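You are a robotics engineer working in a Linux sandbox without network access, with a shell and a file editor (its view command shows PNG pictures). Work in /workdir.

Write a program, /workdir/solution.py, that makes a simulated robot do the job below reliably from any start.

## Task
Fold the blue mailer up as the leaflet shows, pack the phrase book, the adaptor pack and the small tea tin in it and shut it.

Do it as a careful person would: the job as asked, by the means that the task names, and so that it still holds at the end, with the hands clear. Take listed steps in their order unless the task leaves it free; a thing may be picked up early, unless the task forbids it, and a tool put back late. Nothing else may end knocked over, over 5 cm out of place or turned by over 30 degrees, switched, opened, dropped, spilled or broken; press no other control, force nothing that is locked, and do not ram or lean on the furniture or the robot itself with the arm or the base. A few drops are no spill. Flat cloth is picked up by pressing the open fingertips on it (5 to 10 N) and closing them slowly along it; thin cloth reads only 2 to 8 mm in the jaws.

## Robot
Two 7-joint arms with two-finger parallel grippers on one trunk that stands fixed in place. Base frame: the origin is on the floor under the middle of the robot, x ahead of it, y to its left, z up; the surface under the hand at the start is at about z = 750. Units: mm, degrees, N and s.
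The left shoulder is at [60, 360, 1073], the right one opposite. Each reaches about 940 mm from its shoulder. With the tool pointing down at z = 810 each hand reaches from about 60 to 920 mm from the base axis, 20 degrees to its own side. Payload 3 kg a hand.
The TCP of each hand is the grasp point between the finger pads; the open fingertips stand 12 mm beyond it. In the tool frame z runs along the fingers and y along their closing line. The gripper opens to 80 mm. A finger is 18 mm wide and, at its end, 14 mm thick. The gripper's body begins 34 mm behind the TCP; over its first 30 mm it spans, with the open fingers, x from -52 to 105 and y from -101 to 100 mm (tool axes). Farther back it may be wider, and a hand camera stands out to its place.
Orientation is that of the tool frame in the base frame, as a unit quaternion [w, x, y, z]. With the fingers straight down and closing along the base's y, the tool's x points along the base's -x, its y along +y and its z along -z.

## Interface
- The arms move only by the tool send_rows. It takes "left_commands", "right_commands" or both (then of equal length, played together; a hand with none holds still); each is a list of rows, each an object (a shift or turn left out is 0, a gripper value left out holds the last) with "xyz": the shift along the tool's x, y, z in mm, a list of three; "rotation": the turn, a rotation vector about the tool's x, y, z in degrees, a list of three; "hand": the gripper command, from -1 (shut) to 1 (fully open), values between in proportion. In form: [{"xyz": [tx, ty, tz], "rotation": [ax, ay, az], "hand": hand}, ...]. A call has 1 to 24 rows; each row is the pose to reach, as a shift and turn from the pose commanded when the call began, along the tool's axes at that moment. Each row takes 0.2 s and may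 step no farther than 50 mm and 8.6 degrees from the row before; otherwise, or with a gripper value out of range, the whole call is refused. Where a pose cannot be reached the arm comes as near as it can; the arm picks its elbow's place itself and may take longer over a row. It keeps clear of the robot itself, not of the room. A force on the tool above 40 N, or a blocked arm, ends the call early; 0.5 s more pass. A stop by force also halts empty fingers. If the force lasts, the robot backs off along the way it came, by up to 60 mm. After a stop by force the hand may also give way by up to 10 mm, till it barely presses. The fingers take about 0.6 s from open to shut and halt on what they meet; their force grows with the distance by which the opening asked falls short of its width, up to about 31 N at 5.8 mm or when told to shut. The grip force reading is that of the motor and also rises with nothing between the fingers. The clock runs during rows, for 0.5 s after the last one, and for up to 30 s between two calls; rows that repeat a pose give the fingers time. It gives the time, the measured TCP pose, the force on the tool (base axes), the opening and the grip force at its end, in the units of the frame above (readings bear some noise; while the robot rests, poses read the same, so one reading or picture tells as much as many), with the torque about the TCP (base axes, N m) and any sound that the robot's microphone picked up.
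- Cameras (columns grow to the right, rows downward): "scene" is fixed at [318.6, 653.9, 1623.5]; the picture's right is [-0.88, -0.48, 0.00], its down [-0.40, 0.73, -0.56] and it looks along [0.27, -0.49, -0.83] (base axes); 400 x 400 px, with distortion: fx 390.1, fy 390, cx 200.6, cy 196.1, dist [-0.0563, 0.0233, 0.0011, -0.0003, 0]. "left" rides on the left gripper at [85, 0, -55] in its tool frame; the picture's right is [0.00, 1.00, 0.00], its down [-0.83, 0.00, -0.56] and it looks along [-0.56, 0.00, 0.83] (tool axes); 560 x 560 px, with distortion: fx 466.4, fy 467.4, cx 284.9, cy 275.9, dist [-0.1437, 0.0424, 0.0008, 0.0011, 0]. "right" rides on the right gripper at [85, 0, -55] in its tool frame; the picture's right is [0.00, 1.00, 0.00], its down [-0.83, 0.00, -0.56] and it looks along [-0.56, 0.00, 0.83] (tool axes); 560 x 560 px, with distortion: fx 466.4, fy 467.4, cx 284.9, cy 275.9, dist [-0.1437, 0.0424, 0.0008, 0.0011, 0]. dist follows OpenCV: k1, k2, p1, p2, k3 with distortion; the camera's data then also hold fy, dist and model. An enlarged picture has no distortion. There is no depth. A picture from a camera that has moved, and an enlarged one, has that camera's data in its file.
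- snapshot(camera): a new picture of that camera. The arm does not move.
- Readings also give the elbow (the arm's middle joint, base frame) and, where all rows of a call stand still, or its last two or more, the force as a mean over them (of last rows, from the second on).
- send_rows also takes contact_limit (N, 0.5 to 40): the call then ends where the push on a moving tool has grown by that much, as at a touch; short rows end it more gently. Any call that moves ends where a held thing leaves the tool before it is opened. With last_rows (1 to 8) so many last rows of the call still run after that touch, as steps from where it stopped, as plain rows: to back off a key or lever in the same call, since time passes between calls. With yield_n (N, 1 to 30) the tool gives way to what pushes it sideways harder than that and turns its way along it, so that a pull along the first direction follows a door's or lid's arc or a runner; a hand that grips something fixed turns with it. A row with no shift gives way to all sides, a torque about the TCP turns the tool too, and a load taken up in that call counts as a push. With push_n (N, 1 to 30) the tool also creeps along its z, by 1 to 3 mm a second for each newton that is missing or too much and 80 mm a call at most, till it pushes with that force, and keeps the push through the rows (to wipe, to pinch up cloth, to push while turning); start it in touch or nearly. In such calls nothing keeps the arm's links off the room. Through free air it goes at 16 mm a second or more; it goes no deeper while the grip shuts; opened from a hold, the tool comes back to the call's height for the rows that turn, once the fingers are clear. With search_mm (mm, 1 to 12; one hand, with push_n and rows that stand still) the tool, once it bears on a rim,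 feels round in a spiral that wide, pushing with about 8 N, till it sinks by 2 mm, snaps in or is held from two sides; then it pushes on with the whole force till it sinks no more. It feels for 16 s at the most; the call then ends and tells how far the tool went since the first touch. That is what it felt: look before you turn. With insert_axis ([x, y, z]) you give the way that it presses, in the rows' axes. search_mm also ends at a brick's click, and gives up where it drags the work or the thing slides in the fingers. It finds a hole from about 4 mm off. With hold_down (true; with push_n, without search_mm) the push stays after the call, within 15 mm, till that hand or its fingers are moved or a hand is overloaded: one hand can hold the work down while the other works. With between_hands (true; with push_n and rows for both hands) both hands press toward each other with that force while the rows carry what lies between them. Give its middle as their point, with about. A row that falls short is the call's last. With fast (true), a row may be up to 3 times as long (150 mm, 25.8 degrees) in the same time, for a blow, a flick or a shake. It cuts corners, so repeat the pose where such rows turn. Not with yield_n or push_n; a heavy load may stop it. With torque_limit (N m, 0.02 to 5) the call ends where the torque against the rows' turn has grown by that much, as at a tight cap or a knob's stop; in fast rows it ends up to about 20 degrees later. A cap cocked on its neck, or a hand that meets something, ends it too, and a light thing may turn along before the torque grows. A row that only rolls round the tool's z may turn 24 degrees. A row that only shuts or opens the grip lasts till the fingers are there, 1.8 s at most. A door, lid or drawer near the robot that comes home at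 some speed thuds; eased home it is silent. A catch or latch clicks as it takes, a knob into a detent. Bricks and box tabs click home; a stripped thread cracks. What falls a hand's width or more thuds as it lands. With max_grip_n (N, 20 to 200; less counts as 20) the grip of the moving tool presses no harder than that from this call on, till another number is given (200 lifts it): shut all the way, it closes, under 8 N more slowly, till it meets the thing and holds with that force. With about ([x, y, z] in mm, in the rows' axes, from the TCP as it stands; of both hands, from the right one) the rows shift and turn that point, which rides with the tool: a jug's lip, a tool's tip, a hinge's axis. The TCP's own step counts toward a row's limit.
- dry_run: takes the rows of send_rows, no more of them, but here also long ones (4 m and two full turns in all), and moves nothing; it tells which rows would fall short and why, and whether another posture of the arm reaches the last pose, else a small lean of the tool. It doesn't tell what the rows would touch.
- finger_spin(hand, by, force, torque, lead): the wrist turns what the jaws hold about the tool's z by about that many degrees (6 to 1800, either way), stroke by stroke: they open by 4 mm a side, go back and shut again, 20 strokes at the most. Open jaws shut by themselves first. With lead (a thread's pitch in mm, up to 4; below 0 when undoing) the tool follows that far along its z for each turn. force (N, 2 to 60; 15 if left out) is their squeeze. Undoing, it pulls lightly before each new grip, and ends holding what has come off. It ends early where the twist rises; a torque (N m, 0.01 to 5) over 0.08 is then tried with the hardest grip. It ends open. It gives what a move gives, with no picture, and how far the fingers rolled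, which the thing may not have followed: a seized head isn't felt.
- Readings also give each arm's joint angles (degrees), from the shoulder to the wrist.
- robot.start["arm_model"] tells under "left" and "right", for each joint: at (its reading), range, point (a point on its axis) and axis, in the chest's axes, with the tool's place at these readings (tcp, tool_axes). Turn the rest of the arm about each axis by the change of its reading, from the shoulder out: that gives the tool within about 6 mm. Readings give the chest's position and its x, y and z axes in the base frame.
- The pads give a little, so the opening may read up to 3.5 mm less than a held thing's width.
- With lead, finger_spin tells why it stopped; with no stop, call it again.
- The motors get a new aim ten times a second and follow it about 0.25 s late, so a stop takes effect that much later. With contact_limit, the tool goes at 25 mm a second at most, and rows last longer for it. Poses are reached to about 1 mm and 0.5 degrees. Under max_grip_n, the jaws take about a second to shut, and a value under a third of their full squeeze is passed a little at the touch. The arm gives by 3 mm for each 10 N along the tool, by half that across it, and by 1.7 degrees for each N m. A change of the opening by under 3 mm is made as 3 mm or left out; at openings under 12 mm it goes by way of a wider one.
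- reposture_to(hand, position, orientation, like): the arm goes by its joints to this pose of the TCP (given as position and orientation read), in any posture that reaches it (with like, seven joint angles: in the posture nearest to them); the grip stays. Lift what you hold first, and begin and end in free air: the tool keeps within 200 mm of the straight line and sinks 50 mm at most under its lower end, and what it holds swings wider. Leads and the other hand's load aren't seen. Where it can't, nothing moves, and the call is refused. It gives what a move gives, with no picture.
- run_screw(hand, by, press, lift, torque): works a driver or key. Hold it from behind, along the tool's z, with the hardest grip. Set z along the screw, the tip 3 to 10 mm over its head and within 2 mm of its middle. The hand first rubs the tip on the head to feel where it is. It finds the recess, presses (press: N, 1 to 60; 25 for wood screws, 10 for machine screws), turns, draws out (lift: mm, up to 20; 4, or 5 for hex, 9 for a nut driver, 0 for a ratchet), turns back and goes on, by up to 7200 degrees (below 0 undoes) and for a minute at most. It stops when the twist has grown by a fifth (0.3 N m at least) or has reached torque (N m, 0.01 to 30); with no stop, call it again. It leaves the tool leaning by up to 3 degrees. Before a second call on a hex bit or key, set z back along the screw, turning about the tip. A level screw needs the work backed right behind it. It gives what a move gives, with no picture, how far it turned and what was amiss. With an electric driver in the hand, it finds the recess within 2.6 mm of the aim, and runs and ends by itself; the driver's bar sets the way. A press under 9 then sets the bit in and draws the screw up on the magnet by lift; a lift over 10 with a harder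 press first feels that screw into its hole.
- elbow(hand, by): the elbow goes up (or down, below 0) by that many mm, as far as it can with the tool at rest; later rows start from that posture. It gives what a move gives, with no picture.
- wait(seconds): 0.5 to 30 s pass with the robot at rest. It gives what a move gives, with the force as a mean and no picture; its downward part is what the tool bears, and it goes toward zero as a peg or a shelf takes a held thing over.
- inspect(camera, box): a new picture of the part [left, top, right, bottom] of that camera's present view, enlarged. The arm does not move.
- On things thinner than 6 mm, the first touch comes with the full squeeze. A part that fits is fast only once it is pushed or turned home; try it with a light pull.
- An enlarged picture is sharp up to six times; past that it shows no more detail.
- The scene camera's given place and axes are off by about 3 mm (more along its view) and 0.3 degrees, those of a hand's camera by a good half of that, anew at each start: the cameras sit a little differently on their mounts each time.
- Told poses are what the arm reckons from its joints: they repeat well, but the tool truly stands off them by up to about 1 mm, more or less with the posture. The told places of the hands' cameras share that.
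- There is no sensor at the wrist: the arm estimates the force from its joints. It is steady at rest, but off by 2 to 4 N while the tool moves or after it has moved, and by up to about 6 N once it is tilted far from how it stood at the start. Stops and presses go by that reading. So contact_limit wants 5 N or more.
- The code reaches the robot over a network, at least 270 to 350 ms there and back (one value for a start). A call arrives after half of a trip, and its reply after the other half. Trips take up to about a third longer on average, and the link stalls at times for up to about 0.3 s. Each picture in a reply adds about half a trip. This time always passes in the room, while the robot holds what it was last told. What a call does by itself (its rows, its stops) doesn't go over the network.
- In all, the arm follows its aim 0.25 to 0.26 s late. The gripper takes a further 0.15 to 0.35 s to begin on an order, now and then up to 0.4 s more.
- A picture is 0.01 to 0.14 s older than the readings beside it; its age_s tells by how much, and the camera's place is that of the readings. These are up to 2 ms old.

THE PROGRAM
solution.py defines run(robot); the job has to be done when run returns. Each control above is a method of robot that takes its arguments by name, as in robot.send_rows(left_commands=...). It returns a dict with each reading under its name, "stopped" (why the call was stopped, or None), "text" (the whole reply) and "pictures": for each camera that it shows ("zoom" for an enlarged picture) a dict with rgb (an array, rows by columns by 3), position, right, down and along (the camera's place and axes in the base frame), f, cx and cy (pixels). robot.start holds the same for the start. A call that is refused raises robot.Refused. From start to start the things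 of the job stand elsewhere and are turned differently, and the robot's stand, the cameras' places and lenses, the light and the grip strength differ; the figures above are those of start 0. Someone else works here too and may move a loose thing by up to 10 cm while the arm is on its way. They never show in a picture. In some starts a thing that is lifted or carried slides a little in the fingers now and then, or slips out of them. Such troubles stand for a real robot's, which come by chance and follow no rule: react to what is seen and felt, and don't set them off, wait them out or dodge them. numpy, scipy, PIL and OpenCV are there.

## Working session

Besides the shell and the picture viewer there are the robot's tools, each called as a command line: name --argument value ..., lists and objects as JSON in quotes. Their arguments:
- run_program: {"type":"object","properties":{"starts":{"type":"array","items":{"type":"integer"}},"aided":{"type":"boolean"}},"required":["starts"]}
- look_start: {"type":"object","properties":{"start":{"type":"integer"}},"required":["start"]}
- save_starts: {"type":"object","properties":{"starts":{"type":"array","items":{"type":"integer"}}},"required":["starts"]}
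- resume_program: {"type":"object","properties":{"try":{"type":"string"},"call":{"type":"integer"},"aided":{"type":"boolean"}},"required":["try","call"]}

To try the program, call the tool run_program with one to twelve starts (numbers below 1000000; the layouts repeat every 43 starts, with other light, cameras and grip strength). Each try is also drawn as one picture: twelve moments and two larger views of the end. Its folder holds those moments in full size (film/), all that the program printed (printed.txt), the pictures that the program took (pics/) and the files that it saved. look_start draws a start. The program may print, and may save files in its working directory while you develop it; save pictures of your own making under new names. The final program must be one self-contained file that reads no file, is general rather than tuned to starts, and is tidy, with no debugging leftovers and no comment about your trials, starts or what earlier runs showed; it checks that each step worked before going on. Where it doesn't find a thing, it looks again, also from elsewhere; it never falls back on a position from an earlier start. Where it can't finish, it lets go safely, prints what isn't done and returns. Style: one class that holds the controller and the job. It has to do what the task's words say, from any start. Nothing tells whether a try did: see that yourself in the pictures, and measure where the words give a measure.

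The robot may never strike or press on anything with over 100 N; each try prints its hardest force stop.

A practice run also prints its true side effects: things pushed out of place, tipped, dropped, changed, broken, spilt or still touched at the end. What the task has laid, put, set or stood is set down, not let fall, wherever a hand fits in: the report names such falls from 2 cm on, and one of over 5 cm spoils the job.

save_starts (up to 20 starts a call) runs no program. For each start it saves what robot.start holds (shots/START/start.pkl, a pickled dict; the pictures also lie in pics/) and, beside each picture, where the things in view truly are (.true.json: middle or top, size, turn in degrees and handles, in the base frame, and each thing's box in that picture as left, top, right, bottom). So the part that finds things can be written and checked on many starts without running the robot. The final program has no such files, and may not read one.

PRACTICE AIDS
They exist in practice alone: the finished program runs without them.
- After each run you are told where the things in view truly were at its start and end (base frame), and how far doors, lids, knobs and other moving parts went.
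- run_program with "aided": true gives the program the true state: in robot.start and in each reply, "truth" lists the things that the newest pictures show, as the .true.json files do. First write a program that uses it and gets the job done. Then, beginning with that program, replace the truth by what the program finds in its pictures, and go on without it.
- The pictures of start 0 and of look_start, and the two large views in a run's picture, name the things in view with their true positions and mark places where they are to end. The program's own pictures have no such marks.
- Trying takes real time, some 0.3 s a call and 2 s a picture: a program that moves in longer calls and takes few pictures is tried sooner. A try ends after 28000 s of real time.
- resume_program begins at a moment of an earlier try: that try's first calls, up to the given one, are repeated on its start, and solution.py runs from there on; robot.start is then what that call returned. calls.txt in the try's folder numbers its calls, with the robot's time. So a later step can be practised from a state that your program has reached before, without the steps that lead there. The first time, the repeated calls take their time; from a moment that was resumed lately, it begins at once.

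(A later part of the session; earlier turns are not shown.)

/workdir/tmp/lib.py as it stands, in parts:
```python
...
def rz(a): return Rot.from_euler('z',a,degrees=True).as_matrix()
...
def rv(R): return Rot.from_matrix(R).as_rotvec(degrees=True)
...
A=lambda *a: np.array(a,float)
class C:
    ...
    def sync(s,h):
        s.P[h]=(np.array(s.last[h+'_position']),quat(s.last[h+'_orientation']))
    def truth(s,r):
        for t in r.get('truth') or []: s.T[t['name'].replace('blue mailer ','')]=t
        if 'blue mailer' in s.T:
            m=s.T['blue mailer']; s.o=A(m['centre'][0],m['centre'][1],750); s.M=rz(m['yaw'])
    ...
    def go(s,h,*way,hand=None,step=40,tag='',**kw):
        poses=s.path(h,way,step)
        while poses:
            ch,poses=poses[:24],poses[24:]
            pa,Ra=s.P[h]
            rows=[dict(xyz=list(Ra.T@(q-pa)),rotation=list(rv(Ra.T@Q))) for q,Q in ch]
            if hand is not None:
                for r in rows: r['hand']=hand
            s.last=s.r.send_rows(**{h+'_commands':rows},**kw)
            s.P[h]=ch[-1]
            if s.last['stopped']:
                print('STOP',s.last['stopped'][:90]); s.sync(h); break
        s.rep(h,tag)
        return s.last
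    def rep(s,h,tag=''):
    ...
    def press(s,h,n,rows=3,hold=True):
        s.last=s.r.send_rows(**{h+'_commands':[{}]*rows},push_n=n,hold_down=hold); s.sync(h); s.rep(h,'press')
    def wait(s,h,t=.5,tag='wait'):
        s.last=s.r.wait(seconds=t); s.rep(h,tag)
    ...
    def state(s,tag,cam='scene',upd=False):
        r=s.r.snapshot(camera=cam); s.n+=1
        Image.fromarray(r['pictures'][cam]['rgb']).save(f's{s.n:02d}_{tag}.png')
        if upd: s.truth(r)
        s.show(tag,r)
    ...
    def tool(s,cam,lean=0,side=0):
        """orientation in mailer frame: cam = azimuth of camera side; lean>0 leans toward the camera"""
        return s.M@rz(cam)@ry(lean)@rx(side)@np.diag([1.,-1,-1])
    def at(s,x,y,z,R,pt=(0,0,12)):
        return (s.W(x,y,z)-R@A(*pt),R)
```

run_program --starts '[27]' --aided true

```text
start 27: the program ran to its end; ended at 93 s after 37 calls; force stops 0; side effects: none; picture: runs/013_start27/film.png
truly, at the start (base frame, mm): blue mailer middle [538.0, -7.0, 751.0], turned -91.0 degrees; phrase book middle [520.0, -345.0, 762.0], turned 121.0 degrees; blue mailer inside top [542.0, -7.0, 753.0], turned -91.0 degrees; adaptor pack middle [604.0, -299.0, 763.0], turned 114.0 degrees; small tea tin middle [676.0, -260.0, 762.0], turned 118.0 degrees; gift tray middle [589.0, -308.0, 754.0], turned 118.0 degrees; blue mailer right inner wall middle [533.0, -194.0, 751.0], turned to 0.0 degrees (shut 90.0, open 0.0); blue mailer left outer wall middle [541.0, 115.0, 751.0], turned to -0.0 degrees (shut 90.0, open 0.0); blue mailer right wall top middle [534.0, -162.0, 751.0], turned to 0.0 degrees (shut 90.0, open 0.0); blue mailer left back ear middle [625.0, 105.0, 751.0], turned to 0.0 degrees (shut 90.0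, open 0.0); blue mailer left wall top middle [541.0, 147.0, 751.0], turned to 0.0 degrees (shut 90.0, open 0.0); blue mailer left inner wall middle [542.0, 179.0, 751.0], turned to 0.0 degrees (shut 90.0, open 0.0); blue mailer right front ear middle [451.0, -120.0, 751.0], turned to -0.0 degrees (shut 90.0, open 0.0); blue mailer left front ear middle [456.0, 110.0, 751.0], turned to -0.0 degrees (shut 90.0, open 0.0); blue mailer right outer wall middle [535.0, -130.0, 751.0], turned to -0.0 degrees (shut 90.0, open 0.0); blue mailer back wall middle [623.0, -10.0, 751.0], turned to -0.0 degrees (shut 90.0, open 0.0)
truly, at the end (base frame, mm): blue mailer middle [539.0, -6.0, 752.0], turned -92.0 degrees; phrase book middle [520.0, -345.0, 762.0], turned 121.0 degrees; blue mailer inside top [543.0, -7.0, 753.0], turned -92.0 degrees; adaptor pack middle [604.0, -299.0, 763.0], turned 114.0 degrees; small tea tin middle [676.0, -260.0, 762.0], turned 118.0 degrees; blue mailer front wall middle [453.0, -4.0, 752.0], turned to 0.0 degrees (shut 90.0, open 0.0); blue mailer left outer wall middle [542.0, 116.0, 752.0], turned to 0.0 degrees (shut 90.0, open 0.0); blue mailer left front ear middle [458.0, 111.0, 752.0], turned to 0.0 degrees (shut 90.0, open 0.0); blue mailer left wall top middle [543.0, 148.0, 752.0], turned to -0.0 degrees (shut 90.0, open 0.0); blue mailer back wall middle [624.0, -9.0, 752.0], turned to 0.0 degrees (shut 90.0, open 0.0); blue mailer left back ear middle [626.0, 106.0, 752.0], turned to 0.0 degrees (shut 90.0, open 0.0); blue mailer left inner wall middle [544.0, 180.0, 752.0], turned to -0.0 degrees (shut 90.0, open 0.0); blue mailer right wall top middle [534.0, -161.0, 752.0], turned to -0.0 degrees (shut 90.0, open 0.0);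 blue mailer right inner wall middle [533.0, -193.0, 752.0], turned to -0.0 degrees (shut 90.0, open 0.0); blue mailer right outer wall middle [535.0, -129.0, 752.0], turned to 0.0 degrees (shut 90.0, open 0.0); blue mailer right back ear middle [619.0, -124.0, 752.0], turned to 0.0 degrees (shut 90.0, open 0.0)
truly, parts that move: blue mailer right inner wall turns from 90 (shut) to 0 (open) degrees: 0 at the start, 0 to 0 on the way, -0 at the end; blue mailer left outer wall turns from 90 (shut) to 0 (open) degrees: -0 at the start, -0 to -0 on the way, 0 at the end; blue mailer right wall top turns from 90 (shut) to 0 (open) degrees: 0 at the start, 0 to 0 on the way, -0 at the end; blue mailer left back ear turns from 90 (shut) to 0 (open) degrees: 0 at the start, 0 to 0 on the way, 0 at the end; blue mailer left wall top turns from 90 (shut) to 0 (open) degrees: 0 at the start, 0 to 0 on the way, -0 at the end; blue mailer left inner wall turns from 90 (shut) to 0 (open) degrees: 0 at the start, 0 to 0 on the way, -0 at the end; blue mailer right front ear turns from 90 (shut) to 0 (open) degrees: -0 at the start, -0 to -0 on the way, 0 at the end; blue mailer left front ear turns from 90 (shut) to 0 (open) degrees: -0 at the start, -0 to -0 on the way, 0 at the end
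54.8,-70.5,15.5 e 0.4,0.3,0.2 F -0,-1,-0 w80 oF 4,-3,19 | -0,1,1 -92 0 
20 a30 l -54.9,-64.6,31.8 e 0.3,-0.0,0.3 F -1,-1,-0 w80 oF 3,-3,19 | -0,1,1 -92 0 
22 a51 l -55.3,-52.5,48.4 e -0.2,-0.4,0.8 F -1,-1,-1 w80 oF 3,-3,20 | -0,1,1 -92 0 
24 rel l -55.0,-78.1,46.6 e 0.2,-0.0,0.5 F -1,-0,0 w80 oF 3,-3,20 | -0,1,1 -92 0 
27  l -55.1,-97.9,63.6 e -0.1,0.5,-0.0 F -2,0,-1 w50 oF 3,-2,19 | -1,1,1 -92 0 
30  l -54.2,-78.4,35.2 e 0.8,0.4,0.6 F -1,-0,0 w50 oF 3,-2,19 | -1,1,1 -92 0 
31 grip l -54.3,-78.6,35.4 e 0.7,0.2,0.8 F -0,0,-0 w0 oF 3,-1,19 | -1,1,1 -92 0 
33  r 159.3,-1.0,140.6 e -0.6,-1.0,-9.4 F -0,-0,-1 w76 oF -0,0,1 | -1,1,2 -92 0 
## s [-1, 1, 2] -92.0 0 bw=0 fw=0 lbe=0 liw=-0 low=0 lwt=-0 rbe=0 rfe=0 riw=-0 row=0 rwt=-0
36 to70 l -54.9,-69.6,39.6 e 0.1,0.5,0.6 F -2,-1,0 w0 oF -1,1,-0 | -1,1,2 -92 0 
38  l -54.1,-79.2,34.1 e 0.9,0.8,0.3 F -2,-0,-1 w0 oF -0,-1,0 | -1,1,2 -92 0 
40 open l -54.4,-78.9,34.1 e 0.6,1.1,0.3 F -2,-0,-1 w40 oF -0,-1,-0 | -1,1,2 -92 0 
41 shut l -54.4,-78.9,34.1 e 0.6,1.1,0.3 F -2,-0,-1 w0 oF -0,-1,-0 | -1,1,2 -92 0 
44 to90 l -55.0,-55.4,42.0 e 0.1,1.0,0.6 F -2,1,-0 w0 oF 0,0,-0 | -1,1,2 -92 0 
45  l -54.8,-67.1,40.5 e 0.2,0.4,0.6 F -1,-0,-2 w0 oF -1,1,0 | -1,1,2 -92 0 
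47 open l -54.7,-66.9,40.5 e 0.3,0.6,0.6 F -1,-0,-1 w40 oF -1,1,0 | -1,1,2 -92 0 
48 shut l -54.8,-66.9,40.5 e 0.2,0.6,0.6 F -1,-0,-1 w0 oF -1,1,0 | -1,1,2 -92 0 
51 to105 l -54.0,-45.7,40.9 e 0.9,0.4,0.9 F -2,0,0 w0 oF -1,0,-0 | -1,1,2 -92 0 
53  l -55.1,-56.3,41.9 e -0.1,0.8,0.5 F -1,1,-0 w0 oF -1,-0,-1 | -1,1,2 -92 0 
54 open l -55.0,-56.3,42.3 e -0.0,0.8,0.9 F -1,1,-0 w40 oF -1,0,-1 | -1,1,2 -92 0 
56 shut l -55.0,-56.3,42.3 e -0.0,0.8,0.9 F -1,1,-0 w0 oF -1,0,-1 | -1,1,2 -92 0 
58 to120 l -54.8,-35.7,36.7 e 0.2,0.8,0.7 F -1,-1,0 w0 oF 0,0,0 | -1,1,2 -92 0 
60  l -55.3,-45.9,40.6 e -0.3,0.9,0.3 F -1,1,-0 w0 oF 0,1,0 | -1,1,2 -92 0 
61 open l -54.2,-46.2,41.1 e 0.7,0.7,0.8 F -2,2,-0 w40 oF -0,1,0 | -1,1,2 -92 0 
63 shut l -54.2,-46.2,41.1 e 0.7,0.7,0.8 F -2,2,-0 w0 oF -0,1,0 | -1,1,2 -92 0 
65 to132 l -54.7,-28.9,31.8 e 0.3,0.8,0.7 F -1,1,1 w0 oF -1,0,0 | -1,1,2 -92 0 
67  l -54.7,-38.1,38.2 e 0.3,0.8,0.9 F -0,1,1 w0 oF -1,0,-0 | -1,1,2 -92 0 
68 open l -54.4,-38.1,38.3 e 0.6,0.8,1.0 F -0,1,1 w40 oF -1,0,-0 | -1,1,2 -92 0 
70 shut l -54.4,-38.1,38.3 e 0.6,0.8,1.0 F -0,1,1 w0 oF -1,0,-0 | -1,1,2 -92 0 
72 open l -54.4,-38.1,38.3 e 0.6,0.8,1.0 F -0,1,1 w40 oF -1,0,-0 | -1,1,2 -92 0 
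93 wait l -54.4,-38.1,38.3 e 0.6,0.8,1.0 F -0,1,1 w40 oF -1,0,-0 | -1,1,2 -92 0
```

```bash
cd /workdir; head -9 runs/013_start27/printed.txt
```

```text
3  l -199.9,-74.7,200.2 e 0.1,0.3,0.2 F -2,1,-0 w80 oF 0,0,-1 | 0,0,1 -91 0 
## s [0, 0, 1] -91.0 0 bw=-0 fw=0 lbe=0 lfe=-0 liw=0 low=-0 lwt=0 rfe=-0 riw=0 rwt=0
8  r 61.8,0.8,6.0 e -0.2,0.8,0.0 F 1,0,0 w76 oF -1,0,-0 | 0,0,1 -91 0 
11 press r 61.3,1.2,4.0 e 0.0,0.0,0.0 F 5,-4,18 w76 oF -1,1,-1 | 0,0,1 -91 0 
13  l -54.9,-79.9,11.8 e 0.3,0.1,-0.3 F -1,-0,-1 w80 oF 4,-4,18 | 0,0,1 -91 0 
15 down l -55.2,-74.1,3.9 e -0.1,-1.0,0.2 F -1,-3,0 w80 oF 5,-4,20 | 0,0,1 -92 0 
18 a12 l -54.8,-70.5,15.5 e 0.4,0.3,0.2 F -0,-1,-0 w80 oF 4,-3,19 | -0,1,1 -92 0 
20 a30 l -54.9,-64.6,31.8 e 0.3,-0.0,0.3 F -1,-1,-0 w80 oF 3,-3,19 | -0,1,1 -92 0 
22 a51 l -55.3,-52.5,48.4 e -0.2,-0.4,0.8 F -1,-1,-1 w80 oF 3,-3,20 | -0,1,1 -92 0 
```

```bash
cd /workdir; cat >> tmp/lib.py <<'E'
    def ang(s,n):
        for t in s.last.get('truth') or []:
            if t['name']=='blue mailer '+n: return t['now']
E
sed -i "s/        s.rep(h,tag)\n        return s.last/XX/" tmp/lib.py
python3 - <<'E'
s=open('/workdir/tmp/lib.py').read()
s=s.replace("        s.rep(h,tag)\n        return s.last","        if tag or s.last['stopped'] or 'short' in s.last['text']: s.rep(h,tag)\n        return s.last")
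open('/workdir/tmp/lib.py','w').write(s)
E
cat > tmp/e.py <<'E'
def run(robot):
    c=C(robot)
    Rr=c.tool(-90,-12); Rl=c.tool(180,3,1.5)
    c.go('left',c.at(-200,-75,200,Rl),hand=1)
    c.state('s')
    c.go('right',c.at(0,15,150,Rr),c.at(0,15,15,Rr),c.at(0,15,6,Rr),hand=1)
    c.press('right',18,8)
    F=(0,54.5,12); X=-45
    c.go('left',c.at(-200,-120,60,Rl,F),c.at(X,-120,10,Rl,F))
    c.go('left',c.at(X,-120,1,Rl,F),c.at(X,-111,1,Rl,F),step=3,tag='down')
    def arc(a,r=54.5): return c.at(X,-56.5-r*np.cos(np.radians(a)),1+r*np.sin(np.radians(a)),Rl,F)
    c.go('left',arc(0),*[arc(a) for a in range(2,13,2)],tag='a12')
    if c.ang('front wall')<5:
        c.go('left',c.at(X,-125,14,Rl,F))
        Rl=c.tool(180,3,-3); F=(0,-40,12)
        c.go('left',c.at(X,-120,14,Rl,F))
        c.go('left',c.at(X,-120,1.6,Rl,F),c.at(X,-111,1.6,Rl,F),step=3,tag='down')
        c.go('left',arc(0),*[arc(a) for a in range(2,13,2)],tag='a12')
        if c.ang('front wall')<5: return
    c.go('left',*[arc(a) for a in range(15,31,3)],tag='a30')
    c.go('left',*[arc(a,55.5) for a in range(33,55,3)],tag='a54')
    c.go('left',c.at(X,-118,44,Rl,F),step=5,tag='rel')
    if c.ang('front wall')<20: return
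    def pin(a,r=40):
        R=c.tool(180,0,a-90)
        return c.at(X,-56.5-r*np.cos(np.radians(a)),1.4+r*np.sin(np.radians(a)),R)
    c.go('left',c.at(X,-125,70,Rl,F),pin(56,75),hand=.25)
    c.go('left',pin(56),step=10)
    c.go('left',pin(56),hand=-1,tag='grip')
    c.go('right',c.at(0,25,90,Rr),c.at(160,0,150,Rr))
    c.state('s')
    a0=56
    for a in (70,90,105,120,132):
        c.go('left',*[pin(b) for b in np.linspace(a0,a,8)],tag='to%d'%a)
        a0=a-16
        c.go('left',*[pin(b) for b in np.linspace(a,a0,4)])
        c.go('left',pin(a0),hand=0,tag='open')
        c.go('left',pin(a0),hand=-1)
    c.go('left',pin(a0),hand=0)
    c.wait('left',20)
E
cat tmp/lib.py tmp/e.py > solution.py
```

```text
(no output)
```

run_program --starts '[27]' --aided true

```text
start 27: the program ran to its end; ended at 23 s after 10 calls; force stops 0; side effects: gift box is still touched; picture: runs/014_start27/film.png
truly, at the start (base frame, mm): blue mailer middle [538.0, -7.0, 751.0], turned -91.0 degrees; phrase book middle [520.0, -345.0, 762.0], turned 121.0 degrees; blue mailer inside top [542.0, -7.0, 753.0], turned -91.0 degrees; adaptor pack middle [604.0, -299.0, 763.0], turned 114.0 degrees; small tea tin middle [676.0, -260.0, 762.0], turned 118.0 degrees; gift tray middle [589.0, -308.0, 754.0], turned 118.0 degrees; blue mailer right inner wall middle [533.0, -194.0, 751.0], turned to 0.0 degrees (shut 90.0, open 0.0); blue mailer left outer wall middle [541.0, 115.0, 751.0], turned to -0.0 degrees (shut 90.0, open 0.0); blue mailer right wall top middle [534.0, -162.0, 751.0], turned to 0.0 degrees (shut 90.0, open 0.0); blue mailer left back ear middle [625.0, 105.0, 751.0], turned to 0.0 degrees (shut 90.0, open 0.0); blue mailer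 left wall top middle [541.0, 147.0, 751.0], turned to 0.0 degrees (shut 90.0, open 0.0); blue mailer left inner wall middle [542.0, 179.0, 751.0], turned to 0.0 degrees (shut 90.0, open 0.0); blue mailer right front ear middle [451.0, -120.0, 751.0], turned to -0.0 degrees (shut 90.0, open 0.0); blue mailer left front ear middle [456.0, 110.0, 751.0], turned to -0.0 degrees (shut 90.0, open 0.0); blue mailer right outer wall middle [535.0, -130.0, 751.0], turned to -0.0 degrees (shut 90.0, open 0.0); blue mailer back wall middle [623.0, -10.0, 751.0], turned to -0.0 degrees (shut 90.0, open 0.0)
truly, at the end (base frame, mm): blue mailer middle [539.0, -7.0, 751.0], turned -92.0 degrees; phrase book middle [520.0, -345.0, 762.0], turned 121.0 degrees; blue mailer inside top [543.0, -7.0, 753.0], turned -92.0 degrees; adaptor pack middle [604.0, -299.0, 763.0], turned 114.0 degrees; small tea tin middle [676.0, -260.0, 762.0], turned 118.0 degrees; blue mailer back wall middle [625.0, -9.0, 752.0], turned to 0.0 degrees (shut 90.0, open 0.0); blue mailer front wall middle [454.0, -4.0, 754.0], turned to 6.0 degrees (shut 90.0, open 0.0); blue mailer left outer wall middle [544.0, 116.0, 752.0], turned to 0.1 degrees (shut 90.0, open 0.0); blue mailer right outer wall middle [535.0, -129.0, 752.0], turned to 0.0 degrees (shut 90.0, open 0.0); blue mailer left back ear middle [627.0, 105.0, 752.0], turned to 0.0 degrees (shut 90.0, open 0.0); blue mailer right back ear middle [620.0, -124.0, 752.0], turned to 0.0 degrees (shut 90.0, open 0.0); blue mailer lid middle [709.0, -12.0, 752.0], turned to -0.0 degrees (shut 90.0, open 0.0); blue mailer left wall top middle [545.0, 148.0, 752.0], turned to -0.0 degrees (shut 90.0, open 0.0); blue mailer right wall top middle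 [534.0, -161.0, 752.0], turned to -0.0 degrees (shut 90.0, open 0.0); blue mailer left lid wing middle [713.0, 91.0, 752.0], turned to 0.0 degrees (shut 90.0, open 0.0); blue mailer right lid wing middle [706.0, -115.0, 752.0], turned to 0.0 degrees (shut 90.0, open 0.0)
truly, parts that move: blue mailer right inner wall turns from 90 (shut) to 0 (open) degrees: 0 at the start, 0 to 0 on the way, 0 at the end; blue mailer left outer wall turns from 90 (shut) to 0 (open) degrees: -0 at the start, -0 to 0.1 on the way, 0.1 at the end; blue mailer right wall top turns from 90 (shut) to 0 (open) degrees: 0 at the start, 0 to 0 on the way, -0 at the end; blue mailer left back ear turns from 90 (shut) to 0 (open) degrees: 0 at the start, 0 to 0 on the way, 0 at the end; blue mailer left wall top turns from 90 (shut) to 0 (open) degrees: 0 at the start, 0 to 0 on the way, -0 at the end; blue mailer left inner wall turns from 90 (shut) to 0 (open) degrees: 0 at the start, 0 to 0 on the way, 0 at the end; blue mailer right front ear turns from 90 (shut) to 0 (open) degrees: -0 at the start, -0 to -0 on the way, 0 at the end; blue mailer left front ear turns from 90 (shut) to 0 (open) degrees: -0 at the start, -0 to -0 on the way, 0 at the end
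## s [0, 0, 1] -91.0 0 bw=-0 fw=0 lbe=0 lfe=-0 liw=0 low=-0 lwt=0 rfe=-0 riw=0 rwt=0
10 press r 0.5,15.3,4.8 e 0.0,0.0,0.0 F 6,-3,19 w80 oF -2,0,0 | 0,0,1 -91 0 
15 down l -45.2,-167.7,2.1 e -0.1,-2.2,-0.3 F -1,-6,2 w79 oF 4,-1,18 | -0,1,1 -92 0 
17 a12 l -45.6,-166.3,11.4 e -0.5,-2.0,-2.3 F -2,-4,-2 w79 oF 3,-0,18 | -0,1,1 -92 0 fw=9
20 a30 l -46.0,-160.7,27.6 e -0.9,-2.4,-2.1 F -2,-6,-3 w79 oF 2,2,17 | -0,1,2 -92 0 fw=24
21 a54 l -44.6,-155.6,35.4 e 0.5,-12.0,-11.9 F -1,1,-0 w80 oF 1,2,18 left hand out of reach, approached as far as the arm can: row 4 (row 4: the arm would meet the other arm; short by 5.0 mm and 0.0 degrees) | -0,1,1 -92 0 fw=6
23 rel l -44.7,-184.2,33.5 e 0.4,-11.8,-11.9 F -1,0,-0 w80 oF 2,2,18 | -0,1,1 -92 0 fw=6
```

```bash
cd /workdir
cat > tmp/e.py <<'E'
import re,json
def run(robot):
    c=C(robot); c.M=rz(-90); c.o=A(520,0,850)
    out=[]
    def probe(name,Rl,start,end):
        pa,Ra=c.P['left']
        rows=[dict(xyz=list(Ra.T@(c.at(*q,Rl)[0]-pa)),rotation=list(rv(Ra.T@Rl))) for q in (start,end)]
        r=robot.dry_run(left_commands=rows)
        if not out: print(r)
        m=re.findall(r'row (\d+): ([^;]*); short by ([\d.]+)',r['text'])
        out.append((name,start,end,r['text']))
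        d=A(*end)-A(*start); d/=np.linalg.norm(d)
        print(name,start,[(a,b[-9:],np.round(A(*end)-d*float(s)).tolist()) for a,b,s in m])
    c.go('left',c.at(-300,0,50,c.tool(-90)),hand=-1)
    c.go('right',c.at(30,0,0,c.tool(0)),hand=-1)
    for y in (0,50,120,200):
        for z in (0,60):
            probe('par',c.tool(180),(-280,-y,z),(30,-y,z))
    for y in (0,60,120):
        probe('perp',c.tool(-90),(-280,-y,0),(30,-y,0))
    for y in (0,60):
        probe('lean20',c.tool(180,20),(-280,-y,0),(60,-y,0))
    c.go('right',c.at(30,0,0,c.tool(-90)))
    for y in (0,60,100,140,-60,-100):
        probe('coll',c.tool(-90),(-280,-y,0),(30,-y,0))
    for y in (0,80,120,160,200):
        probe('perp2',c.tool(180),(-280,-y,0),(30,-y,0))
    json.dump(out,open('probe.json','w'))
E
cat tmp/lib.py tmp/e.py > solution.py
```

```text
(no output)
```

run_program --starts '[27]' --aided true

```text
start 27: the program ran to its end; ended at 18 s after 27 calls; force stops 0; side effects: none; picture: runs/015_start27/film.png
truly, at the start (base frame, mm): blue mailer middle [538.0, -7.0, 751.0], turned -91.0 degrees; phrase book middle [520.0, -345.0, 762.0], turned 121.0 degrees; blue mailer inside top [542.0, -7.0, 753.0], turned -91.0 degrees; adaptor pack middle [604.0, -299.0, 763.0], turned 114.0 degrees; small tea tin middle [676.0, -260.0, 762.0], turned 118.0 degrees; gift tray middle [589.0, -308.0, 754.0], turned 118.0 degrees; blue mailer right inner wall middle [533.0, -194.0, 751.0], turned to 0.0 degrees (shut 90.0, open 0.0); blue mailer left outer wall middle [541.0, 115.0, 751.0], turned to -0.0 degrees (shut 90.0, open 0.0); blue mailer right wall top middle [534.0, -162.0, 751.0], turned to 0.0 degrees (shut 90.0, open 0.0); blue mailer left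 back ear middle [625.0, 105.0, 751.0], turned to 0.0 degrees (shut 90.0, open 0.0); blue mailer left wall top middle [541.0, 147.0, 751.0], turned to 0.0 degrees (shut 90.0, open 0.0); blue mailer left inner wall middle [542.0, 179.0, 751.0], turned to 0.0 degrees (shut 90.0, open 0.0); blue mailer right front ear middle [451.0, -120.0, 751.0], turned to -0.0 degrees (shut 90.0, open 0.0); blue mailer left front ear middle [456.0, 110.0, 751.0], turned to -0.0 degrees (shut 90.0, open 0.0); blue mailer right outer wall middle [535.0, -130.0, 751.0], turned to -0.0 degrees (shut 90.0, open 0.0); blue mailer back wall middle [623.0, -10.0, 751.0], turned to -0.0 degrees (shut 90.0, open 0.0)
truly, at the end (base frame, mm): blue mailer middle [538.0, -7.0, 751.0], turned -91.0 degrees; phrase book middle [520.0, -345.0, 762.0], turned 121.0 degrees; blue mailer inside top [542.0, -7.0, 753.0], turned -91.0 degrees; adaptor pack middle [604.0, -299.0, 763.0], turned 114.0 degrees; small tea tin middle [676.0, -260.0, 762.0], turned 118.0 degrees; blue mailer front wall middle [452.0, -5.0, 751.0], turned to 0.0 degrees (shut 90.0, open 0.0); blue mailer right outer wall middle [535.0, -130.0, 751.0], turned to -0.0 degrees (shut 90.0, open 0.0); blue mailer back wall middle [623.0, -10.0, 751.0], turned to -0.0 degrees (shut 90.0, open 0.0); blue mailer right front ear middle [451.0, -120.0, 751.0], turned to -0.0 degrees (shut 90.0, open 0.0); blue mailer right wall top middle [534.0, -162.0, 751.0], turned to 0.0 degrees (shut 90.0, open 0.0); blue mailer right back ear middle [619.0, -124.0, 751.0], turned to 0.0 degrees (shut 90.0, open 0.0); blue mailer left outer wall middle [541.0, 115.0, 751.0], turned to -0.0 degrees (shut 90.0, open 0.0); blue mailer left front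 ear middle [456.0, 110.0, 751.0], turned to -0.0 degrees (shut 90.0, open 0.0); blue mailer right inner wall middle [533.0, -194.0, 751.0], turned to 0.0 degrees (shut 90.0, open 0.0); blue mailer left inner wall middle [542.0, 179.0, 751.0], turned to 0.0 degrees (shut 90.0, open 0.0); blue mailer left back ear middle [625.0, 105.0, 751.0], turned to 0.0 degrees (shut 90.0, open 0.0)
truly, parts that move: blue mailer right inner wall turns from 90 (shut) to 0 (open) degrees: 0 at the start, 0 to 0 on the way, 0 at the end; blue mailer left outer wall turns from 90 (shut) to 0 (open) degrees: -0 at the start, -0 to -0 on the way, -0 at the end; blue mailer right wall top turns from 90 (shut) to 0 (open) degrees: 0 at the start, 0 to 0 on the way, 0 at the end; blue mailer left back ear turns from 90 (shut) to 0 (open) degrees: 0 at the start, 0 to 0 on the way, 0 at the end; blue mailer left wall top turns from 90 (shut) to 0 (open) degrees: 0 at the start, 0 to 0 on the way, 0 at the end; blue mailer left inner wall turns from 90 (shut) to 0 (open) degrees: 0 at the start, 0 to 0 on the way, 0 at the end; blue mailer right front ear turns from 90 (shut) to 0 (open) degrees: -0 at the start, -0 to -0 on the way, -0 at the end; blue mailer left front ear turns from 90 (shut) to 0 (open) degrees: -0 at the start, -0 to -0 on the way, -0 at the end
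': [1.0, -0.02, 0.0], 'pivot': [540.0, 86.0, 751.0], 'now': -0.0, 'shut_open': [90.0, 0.0]}, {'name': 'blue mailer left front ear', 'centre': [456.0, 110.0, 751.0], 'handles': [[461.0, 129.0, 751.0]], 'moves': 'turns', 'axis': [1.0, -0.02, 0.0], 'pivot': [454.0, 85.0, 751.0], 'now': -0.0, 'shut_open': [90.0, 0.0]}, {'name': 'blue mailer right inner wall', 'centre': [533.0, -194.0, 751.0], 'handles': [[532.0, -215.0, 751.0]], 'moves': 'turns', 'axis': [-1.0, 0.02, 0.0], 'pivot': [534.0, -165.0, 751.0], 'now': 0.0, 'shut_open': [90.0, 0.0]}, {'name': 'blue mailer left inner wall', 'centre': [542.0, 179.0, 751.0], 'handles': [[543.0, 200.0, 751.0]], 'moves': 'turns', 'axis': [1.0, -0.02, 0.0], 'pivot': [542.0, 151.0, 751.0], 'now': 0.0, 'shut_open': [90.0, 0.0]}, {'name': 'blue mailer left back ear', 'centre': [625.0, 105.0, 751.0], 'handles': [[621.0, 125.0, 751.0]], 'moves': 'turns', 'axis': [1.0, -0.02, 0.0], 'pivot': [626.0, 80.0, 751.0], 'now': 0.0, 'shut_open': [90.0, 0.0]}], 'pictures': {}}
par (-280, 0, 0) [('2', 'other arm', [-68.0, 0.0, 0.0])]
par (-280, 0, 60) [('2', 'other arm', [-78.0, 0.0, 60.0])]
par (-280, -50, 0) [('2', 'other arm', [-48.0, -50.0, 0.0])]
par (-280, -50, 60) [('2', 'other arm', [-59.0, -50.0, 60.0])]
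par (-280, -120, 0) [('2', 'other arm', [-70.0, -120.0, 0.0])]
par (-280, -120, 60) [('2', 'other arm', [-70.0, -120.0, 60.0])]
par (-280, -200, 0) [('2', 'other arm', [-21.0, -200.0, 0.0])]
par (-280, -200, 60) [('2', 'other arm', [-54.0, -200.0, 60.0])]
perp (-280, 0, 0) [('2', 'other arm', [-70.0, 0.0, 0.0])]
perp (-280, -60, 0) [('2', 'other arm', [-65.0, -60.0, 0.0])]
perp (-280, -120, 0) [('2', 'other arm', [-70.0, -120.0, 0.0])]
lean20 (-280, 0, 0) [('2', 'other arm', [-11.0, 0.0, 0.0])]
lean20 (-280, -60, 0) [('2', 'other arm', [16.0, -60.0, 0.0])]
coll (-280, 0, 0) [('2', 'other arm', [-70.0, 0.0, 0.0])]
coll (-280, -60, 0) [('2', 'other arm', [-70.0, -60.0, 0.0])]
coll (-280, -100, 0) [('2', 'other arm', [-82.0, -100.0, 0.0])]
coll (-280, -140, 0) [('2', 'other arm', [-79.0, -140.0, 0.0])]
coll (-280, 60, 0) [('2', 'other arm', [-46.0, 60.0, 0.0])]
coll (-280, 100, 0) [('2', 'other arm', [-48.0, 100.0, 0.0])]
perp2 (-280, 0, 0) [('2', 'other arm', [-70.0, 0.0, 0.0])]
perp2 (-280, -80, 0) [('2', 'other arm', [-77.0, -80.0, 0.0])]
perp2 (-280, -120, 0) [('2', 'other arm', [-83.0, -120.0, 0.0])]
perp2 (-280, -160, 0) [('2', 'other arm', [-70.0, -160.0, 0.0])]
perp2 (-280, -200, 0) [('2', 'other arm', [-35.0, -200.0, 0.0])]
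```

```bash
cd /workdir; cat > tmp/e.py <<'E'
import re,json
def run(robot):
    c=C(robot); c.M=rz(-90); c.o=A(520,0,850)
    out=[]
    def probe(name,Rl,start,end):
        pa,Ra=c.P['left']
        pts=np.linspace(start,end,24)
        rows=[dict(xyz=list(Ra.T@(c.at(*q,Rl)[0]-pa)),rotation=list(rv(Ra.T@Rl))) for q in pts]
        r=robot.dry_run(left_commands=rows)
        m=re.findall(r'row (\d+): ([^;]*); short by ([\d.]+)',r['text'])
        out.append((name,start,end,r['text']))
        print(name,[(b[-5:],np.round(pts[int(a)-1]-A(30,0,0)).astype(int).tolist(),s) for a,b,s in m[:1]])
    c.go('left',c.at(-300,0,50,c.tool(-90)),hand=-1)
    c.go('right',c.at(30,0,0,c.tool(0)),hand=-1,tag='r')
    for y in (0,50,120,200):
        for z in (0,60):
            probe('par',c.tool(180),(-200,-y,z),(30,-y,z))
    for y in (0,60,120):
        probe('perp',c.tool(-90),(-200,-y,0),(30,-y,0))
    for y in (0,60):
        probe('lean20',c.tool(180,20),(-170,-y,0),(60,-y,0))
    c.go('right',c.at(30,0,0,c.tool(-90)),tag='r')
    for y in (0,60,100,140,-60,-100):
        probe('coll',c.tool(-90),(-250,-y,0),(-20,-y,0))
    for y in (0,80,120,160,200):
        probe('perp2',c.tool(180),(-200,-y,0),(30,-y,0))
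    json.dump(out,open('probe.json','w'))
E
cat tmp/lib.py tmp/e.py > solution.py
```

```text
(no output)
```

run_program --starts '[27]' --aided true

```text
start 27: the program ran to its end; ended at 18 s after 27 calls; force stops 0; side effects: none; picture: runs/016_start27/film.png
truly, at the start (base frame, mm): blue mailer middle [538.0, -7.0, 751.0], turned -91.0 degrees; phrase book middle [520.0, -345.0, 762.0], turned 121.0 degrees; blue mailer inside top [542.0, -7.0, 753.0], turned -91.0 degrees; adaptor pack middle [604.0, -299.0, 763.0], turned 114.0 degrees; small tea tin middle [676.0, -260.0, 762.0], turned 118.0 degrees; gift tray middle [589.0, -308.0, 754.0], turned 118.0 degrees; blue mailer right inner wall middle [533.0, -194.0, 751.0], turned to 0.0 degrees (shut 90.0, open 0.0); blue mailer left outer wall middle [541.0, 115.0, 751.0], turned to -0.0 degrees (shut 90.0, open 0.0); blue mailer right wall top middle [534.0, -162.0, 751.0], turned to 0.0 degrees (shut 90.0, open 0.0); blue mailer left back ear middle [625.0, 105.0, 751.0], turned to 0.0 degrees (shut 90.0, open 0.0); blue mailer left wall top middle [541.0, 147.0, 751.0], turned to 0.0 degrees (shut 90.0, open 0.0); blue mailer left inner wall middle [542.0, 179.0, 751.0], turned to 0.0 degrees (shut 90.0, open 0.0); blue mailer right front ear middle [451.0, -120.0, 751.0], turned to -0.0 degrees (shut 90.0, open 0.0); blue mailer left front ear middle [456.0, 110.0, 751.0], turned to -0.0 degrees (shut 90.0, open 0.0); blue mailer right outer wall middle [535.0, -130.0, 751.0], turned to -0.0 degrees (shut 90.0, open 0.0); blue mailer back wall middle [623.0, -10.0, 751.0], turned to -0.0 degrees (shut 90.0, open 0.0)
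truly, at the end (base frame, mm): blue mailer middle [538.0, -7.0, 751.0], turned -91.0 degrees; phrase book middle [520.0, -345.0, 762.0], turned 121.0 degrees; blue mailer inside top [542.0, -7.0, 753.0], turned -91.0 degrees; adaptor pack middle [604.0, -299.0, 763.0], turned 114.0 degrees; small tea tin middle [676.0, -260.0, 762.0], turned 118.0 degrees; blue mailer front wall middle [452.0, -5.0, 751.0], turned to 0.0 degrees (shut 90.0, open 0.0); blue mailer right outer wall middle [535.0, -130.0, 751.0], turned to -0.0 degrees (shut 90.0, open 0.0); blue mailer back wall middle [623.0, -10.0, 751.0], turned to -0.0 degrees (shut 90.0, open 0.0); blue mailer right front ear middle [451.0, -120.0, 751.0], turned to -0.0 degrees (shut 90.0, open 0.0); blue mailer right wall top middle [534.0, -162.0, 751.0], turned to 0.0 degrees (shut 90.0, open 0.0); blue mailer right back ear middle [619.0, -124.0, 751.0], turned to 0.0 degrees (shut 90.0, open 0.0); blue mailer left outer wall middle [541.0, 115.0, 751.0], turned to -0.0 degrees (shut 90.0, open 0.0); blue mailer left front ear middle [456.0, 110.0, 751.0], turned to -0.0 degrees (shut 90.0, open 0.0); blue mailer right inner wall middle [533.0, -194.0, 751.0], turned to 0.0 degrees (shut 90.0, open 0.0); blue mailer left inner wall middle [542.0, 179.0, 751.0], turned to 0.0 degrees (shut 90.0, open 0.0); blue mailer left back ear middle [625.0, 105.0, 751.0], turned to 0.0 degrees (shut 90.0, open 0.0)
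truly, parts that move: blue mailer right inner wall turns from 90 (shut) to 0 (open) degrees: 0 at the start, 0 to 0 on the way, 0 at the end; blue mailer left outer wall turns from 90 (shut) to 0 (open) degrees: -0 at the start, -0 to -0 on the way, -0 at the end; blue mailer right wall top turns from 90 (shut) to 0 (open) degrees: 0 at the start, 0 to 0 on the way, 0 at the end; blue mailer left back ear turns from 90 (shut) to 0 (open) degrees: 0 at the start, 0 to 0 on the way, 0 at the end; blue mailer left wall top turns from 90 (shut) to 0 (open) degrees: 0 at the start, 0 to 0 on the way, 0 at the end; blue mailer left inner wall turns from 90 (shut) to 0 (open) degrees: 0 at the start, 0 to 0 on the way, 0 at the end; blue mailer right front ear turns from 90 (shut) to 0 (open) degrees: -0 at the start, -0 to -0 on the way, -0 at the end; blue mailer left front ear turns from 90 (shut) to 0 (open) degrees: -0 at the start, -0 to -0 on the way, -0 at the end
5 r r 29.2,0.1,0.1 e -0.8,0.1,0.1 F -1,-0,0 w0 oF -2,1,0 | 7,18,-99 -91 0 
par [('r arm', [-90, 0, 0], '9.0')]
par [('r arm', [-100, 0, 60], '7.0')]
par [('r arm', [-70, -50, 0], '10.0')]
par [('r arm', [-80, -50, 60], '7.0')]
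par [('r arm', [-90, -120, 0], '10.0')]
par [('r arm', [-90, -120, 60], '10.0')]
par [('r arm', [-40, -200, 0], '9.0')]
par [('r arm', [-80, -200, 60], '5.0')]
perp [('r arm', [-90, 0, 0], '9.0')]
perp [('r arm', [-70, -60, 0], '9.0')]
perp [('r arm', [-90, -120, 0], '10.0')]
lean20 [('r arm', [-30, 0, 0], '5.0')]
lean20 [('r arm', [-10, -60, 0], '5.0')]
13 r r 30.4,0.4,-0.1 e 0.4,0.4,-0.1 F -1,1,-0 w0 oF -1,1,0 | 7,18,-99 -91 0 
coll [('r arm', [-90, 0, 0], '10.0')]
coll [('r arm', [-90, -60, 0], '10.0')]
coll [('r arm', [-100, -100, 0], '11.0')]
coll [('r arm', [-100, -140, 0], '10.0')]
coll [('r arm', [-60, 60, 0], '10.0')]
coll [('r arm', [-60, 100, 0], '9.0')]
perp2 [('r arm', [-90, 0, 0], '9.0')]
perp2 [('r arm', [-100, -80, 0], '6.0')]
perp2 [('r arm', [-110, -120, 0], '4.0')]
perp2 [('r arm', [-90, -160, 0], '10.0')]
perp2 [('r arm', [-50, -200, 0], '12.0')]
```

```bash
cd /workdir
cat > tmp/e.py <<'E'
def run(robot):
    c=C(robot)
    Rr=c.tool(-90,-12); Rl=c.tool(180,14,1.5)
    c.go('left',c.at(-200,-75,200,Rl),hand=1)
    c.state('s')
    c.go('right',c.at(0,15,150,Rr),c.at(0,15,15,Rr),c.at(0,15,6,Rr),hand=1)
    c.press('right',18,8)
    F=(6,54.5,12); X=-45
    c.go('left',c.at(-200,-120,60,Rl,F),c.at(X,-120,10,Rl,F))
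    c.go('left',c.at(X,-120,1,Rl,F),c.at(X,-111,1,Rl,F),step=3,tag='down')
    def arc(a,r=54.5): return c.at(X,-56.5-r*np.cos(np.radians(a)),1+r*np.sin(np.radians(a)),Rl,F)
    c.go('left',arc(0),*[arc(a) for a in range(2,13,2)],tag='a12')
    if c.ang('front wall')<5: return
    c.go('left',*[arc(a) for a in range(15,31,3)],tag='a30')
    c.go('left',*[arc(a,54.5) for a in range(33,46,3)],tag='a45')
    c.go('left',*[arc(a,54.5) for a in range(48,64,3)],tag='a63')
    c.go('left',*[arc(a,54.5) for a in range(66,76,3)],tag='a75')
    c.go('left',c.at(X,-118,50,Rl,F),step=5,tag='rel')
    if c.ang('front wall')<20: return
    def pin(a,r=40):
        R=c.tool(180,0,a-90)
        return c.at(X,-56.5-r*np.cos(np.radians(a)),1.4+r*np.sin(np.radians(a)),R)
    c.go('left',c.at(X,-125,70,Rl,F),pin(56,75),hand=.25)
    c.go('left',pin(56),step=10)
    c.go('left',pin(56),hand=-1,tag='grip')
    c.go('right',c.at(0,25,90,Rr),c.at(160,0,150,Rr))
    c.state('s')
    a0=56
    for a in (90,110,132):
        c.go('left',*[pin(b) for b in np.linspace(a0,a,8)],tag='to%d'%a)
        a0=a-30
        c.go('left',*[pin(b) for b in np.linspace(a,a0,4)])
        c.go('left',pin(a0),hand=0,tag='open')
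        c.go('left',pin(a0),hand=-1)
    c.go('left',pin(a0),hand=0)
    c.wait('left',20)
E
cat tmp/lib.py tmp/e.py > solution.py
```

```text
(no output)
```

run_program --starts '[27]' --aided true

```text
start 27: the program ran to its end; ended at 28 s after 12 calls; force stops 1, the hardest at 40 N; side effects: gift box is still touched; picture: runs/017_start27/film.png
truly, at the start (base frame, mm): blue mailer middle [538.0, -7.0, 751.0], turned -91.0 degrees; phrase book middle [520.0, -345.0, 762.0], turned 121.0 degrees; blue mailer inside top [542.0, -7.0, 753.0], turned -91.0 degrees; adaptor pack middle [604.0, -299.0, 763.0], turned 114.0 degrees; small tea tin middle [676.0, -260.0, 762.0], turned 118.0 degrees; gift tray middle [589.0, -308.0, 754.0], turned 118.0 degrees; blue mailer right inner wall middle [533.0, -194.0, 751.0], turned to 0.0 degrees (shut 90.0, open 0.0); blue mailer left outer wall middle [541.0, 115.0, 751.0], turned to -0.0 degrees (shut 90.0, open 0.0); blue mailer right wall top middle [534.0, -162.0, 751.0], turned to 0.0 degrees (shut 90.0, open 0.0); blue mailer left back ear middle [625.0, 105.0, 751.0], turned to 0.0 degrees (shut 90.0, open 0.0); blue mailer left wall top middle [541.0, 147.0, 751.0], turned to 0.0 degrees (shut 90.0, open 0.0); blue mailer left inner wall middle [542.0, 179.0, 751.0], turned to 0.0 degrees (shut 90.0, open 0.0); blue mailer right front ear middle [451.0, -120.0, 751.0], turned to -0.0 degrees (shut 90.0, open 0.0); blue mailer left front ear middle [456.0, 110.0, 751.0], turned to -0.0 degrees (shut 90.0, open 0.0); blue mailer right outer wall middle [535.0, -130.0, 751.0], turned to -0.0 degrees (shut 90.0, open 0.0); blue mailer back wall middle [623.0, -10.0, 751.0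], turned to -0.0 degrees (shut 90.0, open 0.0)
truly, at the end (base frame, mm): blue mailer middle [540.0, -7.0, 751.0], turned -92.0 degrees; phrase book middle [520.0, -345.0, 762.0], turned 121.0 degrees; blue mailer inside top [544.0, -7.0, 753.0], turned -92.0 degrees; adaptor pack middle [604.0, -299.0, 763.0], turned 114.0 degrees; small tea tin middle [676.0, -260.0, 762.0], turned 118.0 degrees; blue mailer back wall middle [626.0, -10.0, 751.0], turned to -0.0 degrees (shut 90.0, open 0.0); blue mailer front wall middle [455.0, -4.0, 752.0], turned to 0.0 degrees (shut 90.0, open 0.0); blue mailer left outer wall middle [545.0, 115.0, 752.0], turned to 0.2 degrees (shut 90.0, open 0.0); blue mailer right outer wall middle [535.0, -129.0, 752.0], turned to 0.3 degrees (shut 90.0, open 0.0); blue mailer left back ear middle [629.0, 104.0, 752.0], turned to 0.0 degrees (shut 90.0, open 0.0); blue mailer right back ear middle [620.0, -125.0, 752.0], turned to 0.0 degrees (shut 90.0, open 0.0); blue mailer lid middle [709.0, -14.0, 752.0], turned to 0.0 degrees (shut 90.0, open 0.0); blue mailer left wall top middle [546.0, 148.0, 752.0], turned to -0.0 degrees (shut 90.0, open 0.0); blue mailer right wall top middle [534.0, -162.0, 752.0], turned to -0.0 degrees (shut 90.0, open 0.0); blue mailer left lid wing middle [714.0, 90.0, 752.0], turned to 0.0 degrees (shut 90.0, open 0.0); blue mailer right lid wing middle [706.0, -117.0, 752.0], turned to 0.0 degrees (shut 90.0, open 0.0)
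truly, parts that move: blue mailer right inner wall turns from 90 (shut) to 0 (open) degrees: 0 at the start, 0 to 0 on the way, 0 at the end; blue mailer left outer wall turns from 90 (shut) to 0 (open) degrees: -0 at the start, -0 to 0.2 on the way, 0.2 at the end; blue mailer right wall top turns from 90 (shut) to 0 (open) degrees: 0 at the start, 0 to 0 on the way, -0 at the end; blue mailer left back ear turns from 90 (shut) to 0 (open) degrees: 0 at the start, 0 to 0 on the way, 0 at the end; blue mailer left wall top turns from 90 (shut) to 0 (open) degrees: 0 at the start, 0 to 0 on the way, -0 at the end; blue mailer left inner wall turns from 90 (shut) to 0 (open) degrees: 0 at the start, 0 to 0 on the way, 0 at the end; blue mailer right front ear turns from 90 (shut) to 0 (open) degrees: -0 at the start, -0 to -0 on the way, 0 at the end; blue mailer left front ear turns from 90 (shut) to 0 (open) degrees: -0 at the start, -0 to -0 on the way, 0 at the end
## s [0, 0, 1] -91.0 0 bw=-0 fw=0 lbe=0 lfe=-0 liw=0 low=-0 lwt=0 rfe=-0 riw=0 rwt=0
10 press r -0.4,15.5,4.7 e 0.0,0.0,0.0 F 5,-3,20 w80 oF -2,1,0 | 0,0,1 -91 0 
16 down l -39.7,-167.3,4.3 e -0.2,-1.9,0.4 F -2,-7,2 w79 oF 2,-0,18 | 0,0,1 -91 0 
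18 a12 l -39.9,-166.4,13.4 e -0.4,-2.1,-1.8 F -1,-6,-3 w79 oF 2,0,18 | 0,0,1 -92 0 fw=9
STOP stopped in row 5 (right hand): the force on the tool passed its limit at 40 N (the reading
20 a30 l -40.2,-163.7,21.1 e 0.0,0.0,0.0 F -1,-0,0 w80 oF -1,-0,0 | -0,2,2 -92 0 
22 a45 l -39.3,-150.4,42.9 e 0.2,-0.9,0.5 F -1,0,-0 w80 oF 0,-1,2 | -0,2,1 -92 0 
24 a63 l -39.7,-142.2,49.7 e -0.2,-6.5,-2.7 F -1,-0,-1 w80 oF 0,-0,0 left hand out of reach, approached as far as the arm can: row 5 (row 5: the arm would meet the other arm; short by 4.0 mm and 0.0 degrees) | -0,2,1 -92 0 
25 a75 l -39.7,-142.3,49.6 e -0.2,-17.2,-6.9 F -1,-0,-1 w80 oF 0,-0,0 left hand out of reach, approached as far as the arm can: row 2 (row 2: the arm would meet the other arm; short by 6.0 mm and 0.0 degrees) | -0,2,1 -92 0 
28 rel l -39.6,-189.4,46.1 e -0.1,-16.9,-6.8 F -1,1,-0 w80 oF -0,-0,0 | -0,2,1 -92 0
```

```bash
cd /workdir
cat > tmp/e.py <<'E'
def run(robot):
    c=C(robot)
    c.go('left',c.at(-200,-75,200,c.tool(180)),hand=1)
    c.state('s')
    c.go('right',c.at(0,15,150,c.tool(-90,-12)),hand=1)
    c.go('left',c.at(-200,-170,60,c.tool(180)))
    for mode,N,d,lean in [('h',18,2.5,-12),('h',10,2.5,-12),('p',10,2.5,-12),('p',18,2.5,-12),('h',18,2.5,0),('h',10,2.5,0),('h',10,1.5,0),('h',6,2,0),('p',14,2.5,0)]:
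      for rep in range(2):
        c.truth(c.last)
        Rr=c.tool(-90,lean); Rl=c.tool(180,14,1.5); F=(6,54.5,12); X=-45
        c.go('right',c.at(0,25,12,Rr),c.at(0,25,6,Rr),step=10)
        c.last=robot.send_rows(right_commands=[{}]*8,push_n=N,hold_down=mode=='h'); c.sync('right')
        f0=c.last['right_wrist_force']
        c.truth(c.last)
        c.go('left',c.at(X,-120,10,Rl,F))
        c.go('left',c.at(X,-120,1,Rl,F),c.at(X,-113.5+d,1,Rl,F),step=3)
        f1=c.last['left_wrist_force']
        def arc(a,r=57-d): return c.at(X,-56.5-r*np.cos(np.radians(a)),1+r*np.sin(np.radians(a)),Rl,F)
        c.go('left',arc(0),*[arc(a) for a in range(2,25,2)])
        print(mode,N,d,lean,'hold',f0,'push',f1[0],'fw',c.ang('front wall'),'end',c.last['left_wrist_force'][0],c.last['right_wrist_force'][2],end=' ')
        c.go('left',c.at(X,-125,24,Rl,F))
        print('rest',c.ang('front wall'))
        c.go('right',c.at(0,25,12,Rr))
E
cat tmp/lib.py tmp/e.py > solution.py
```

```text
(no output)
```

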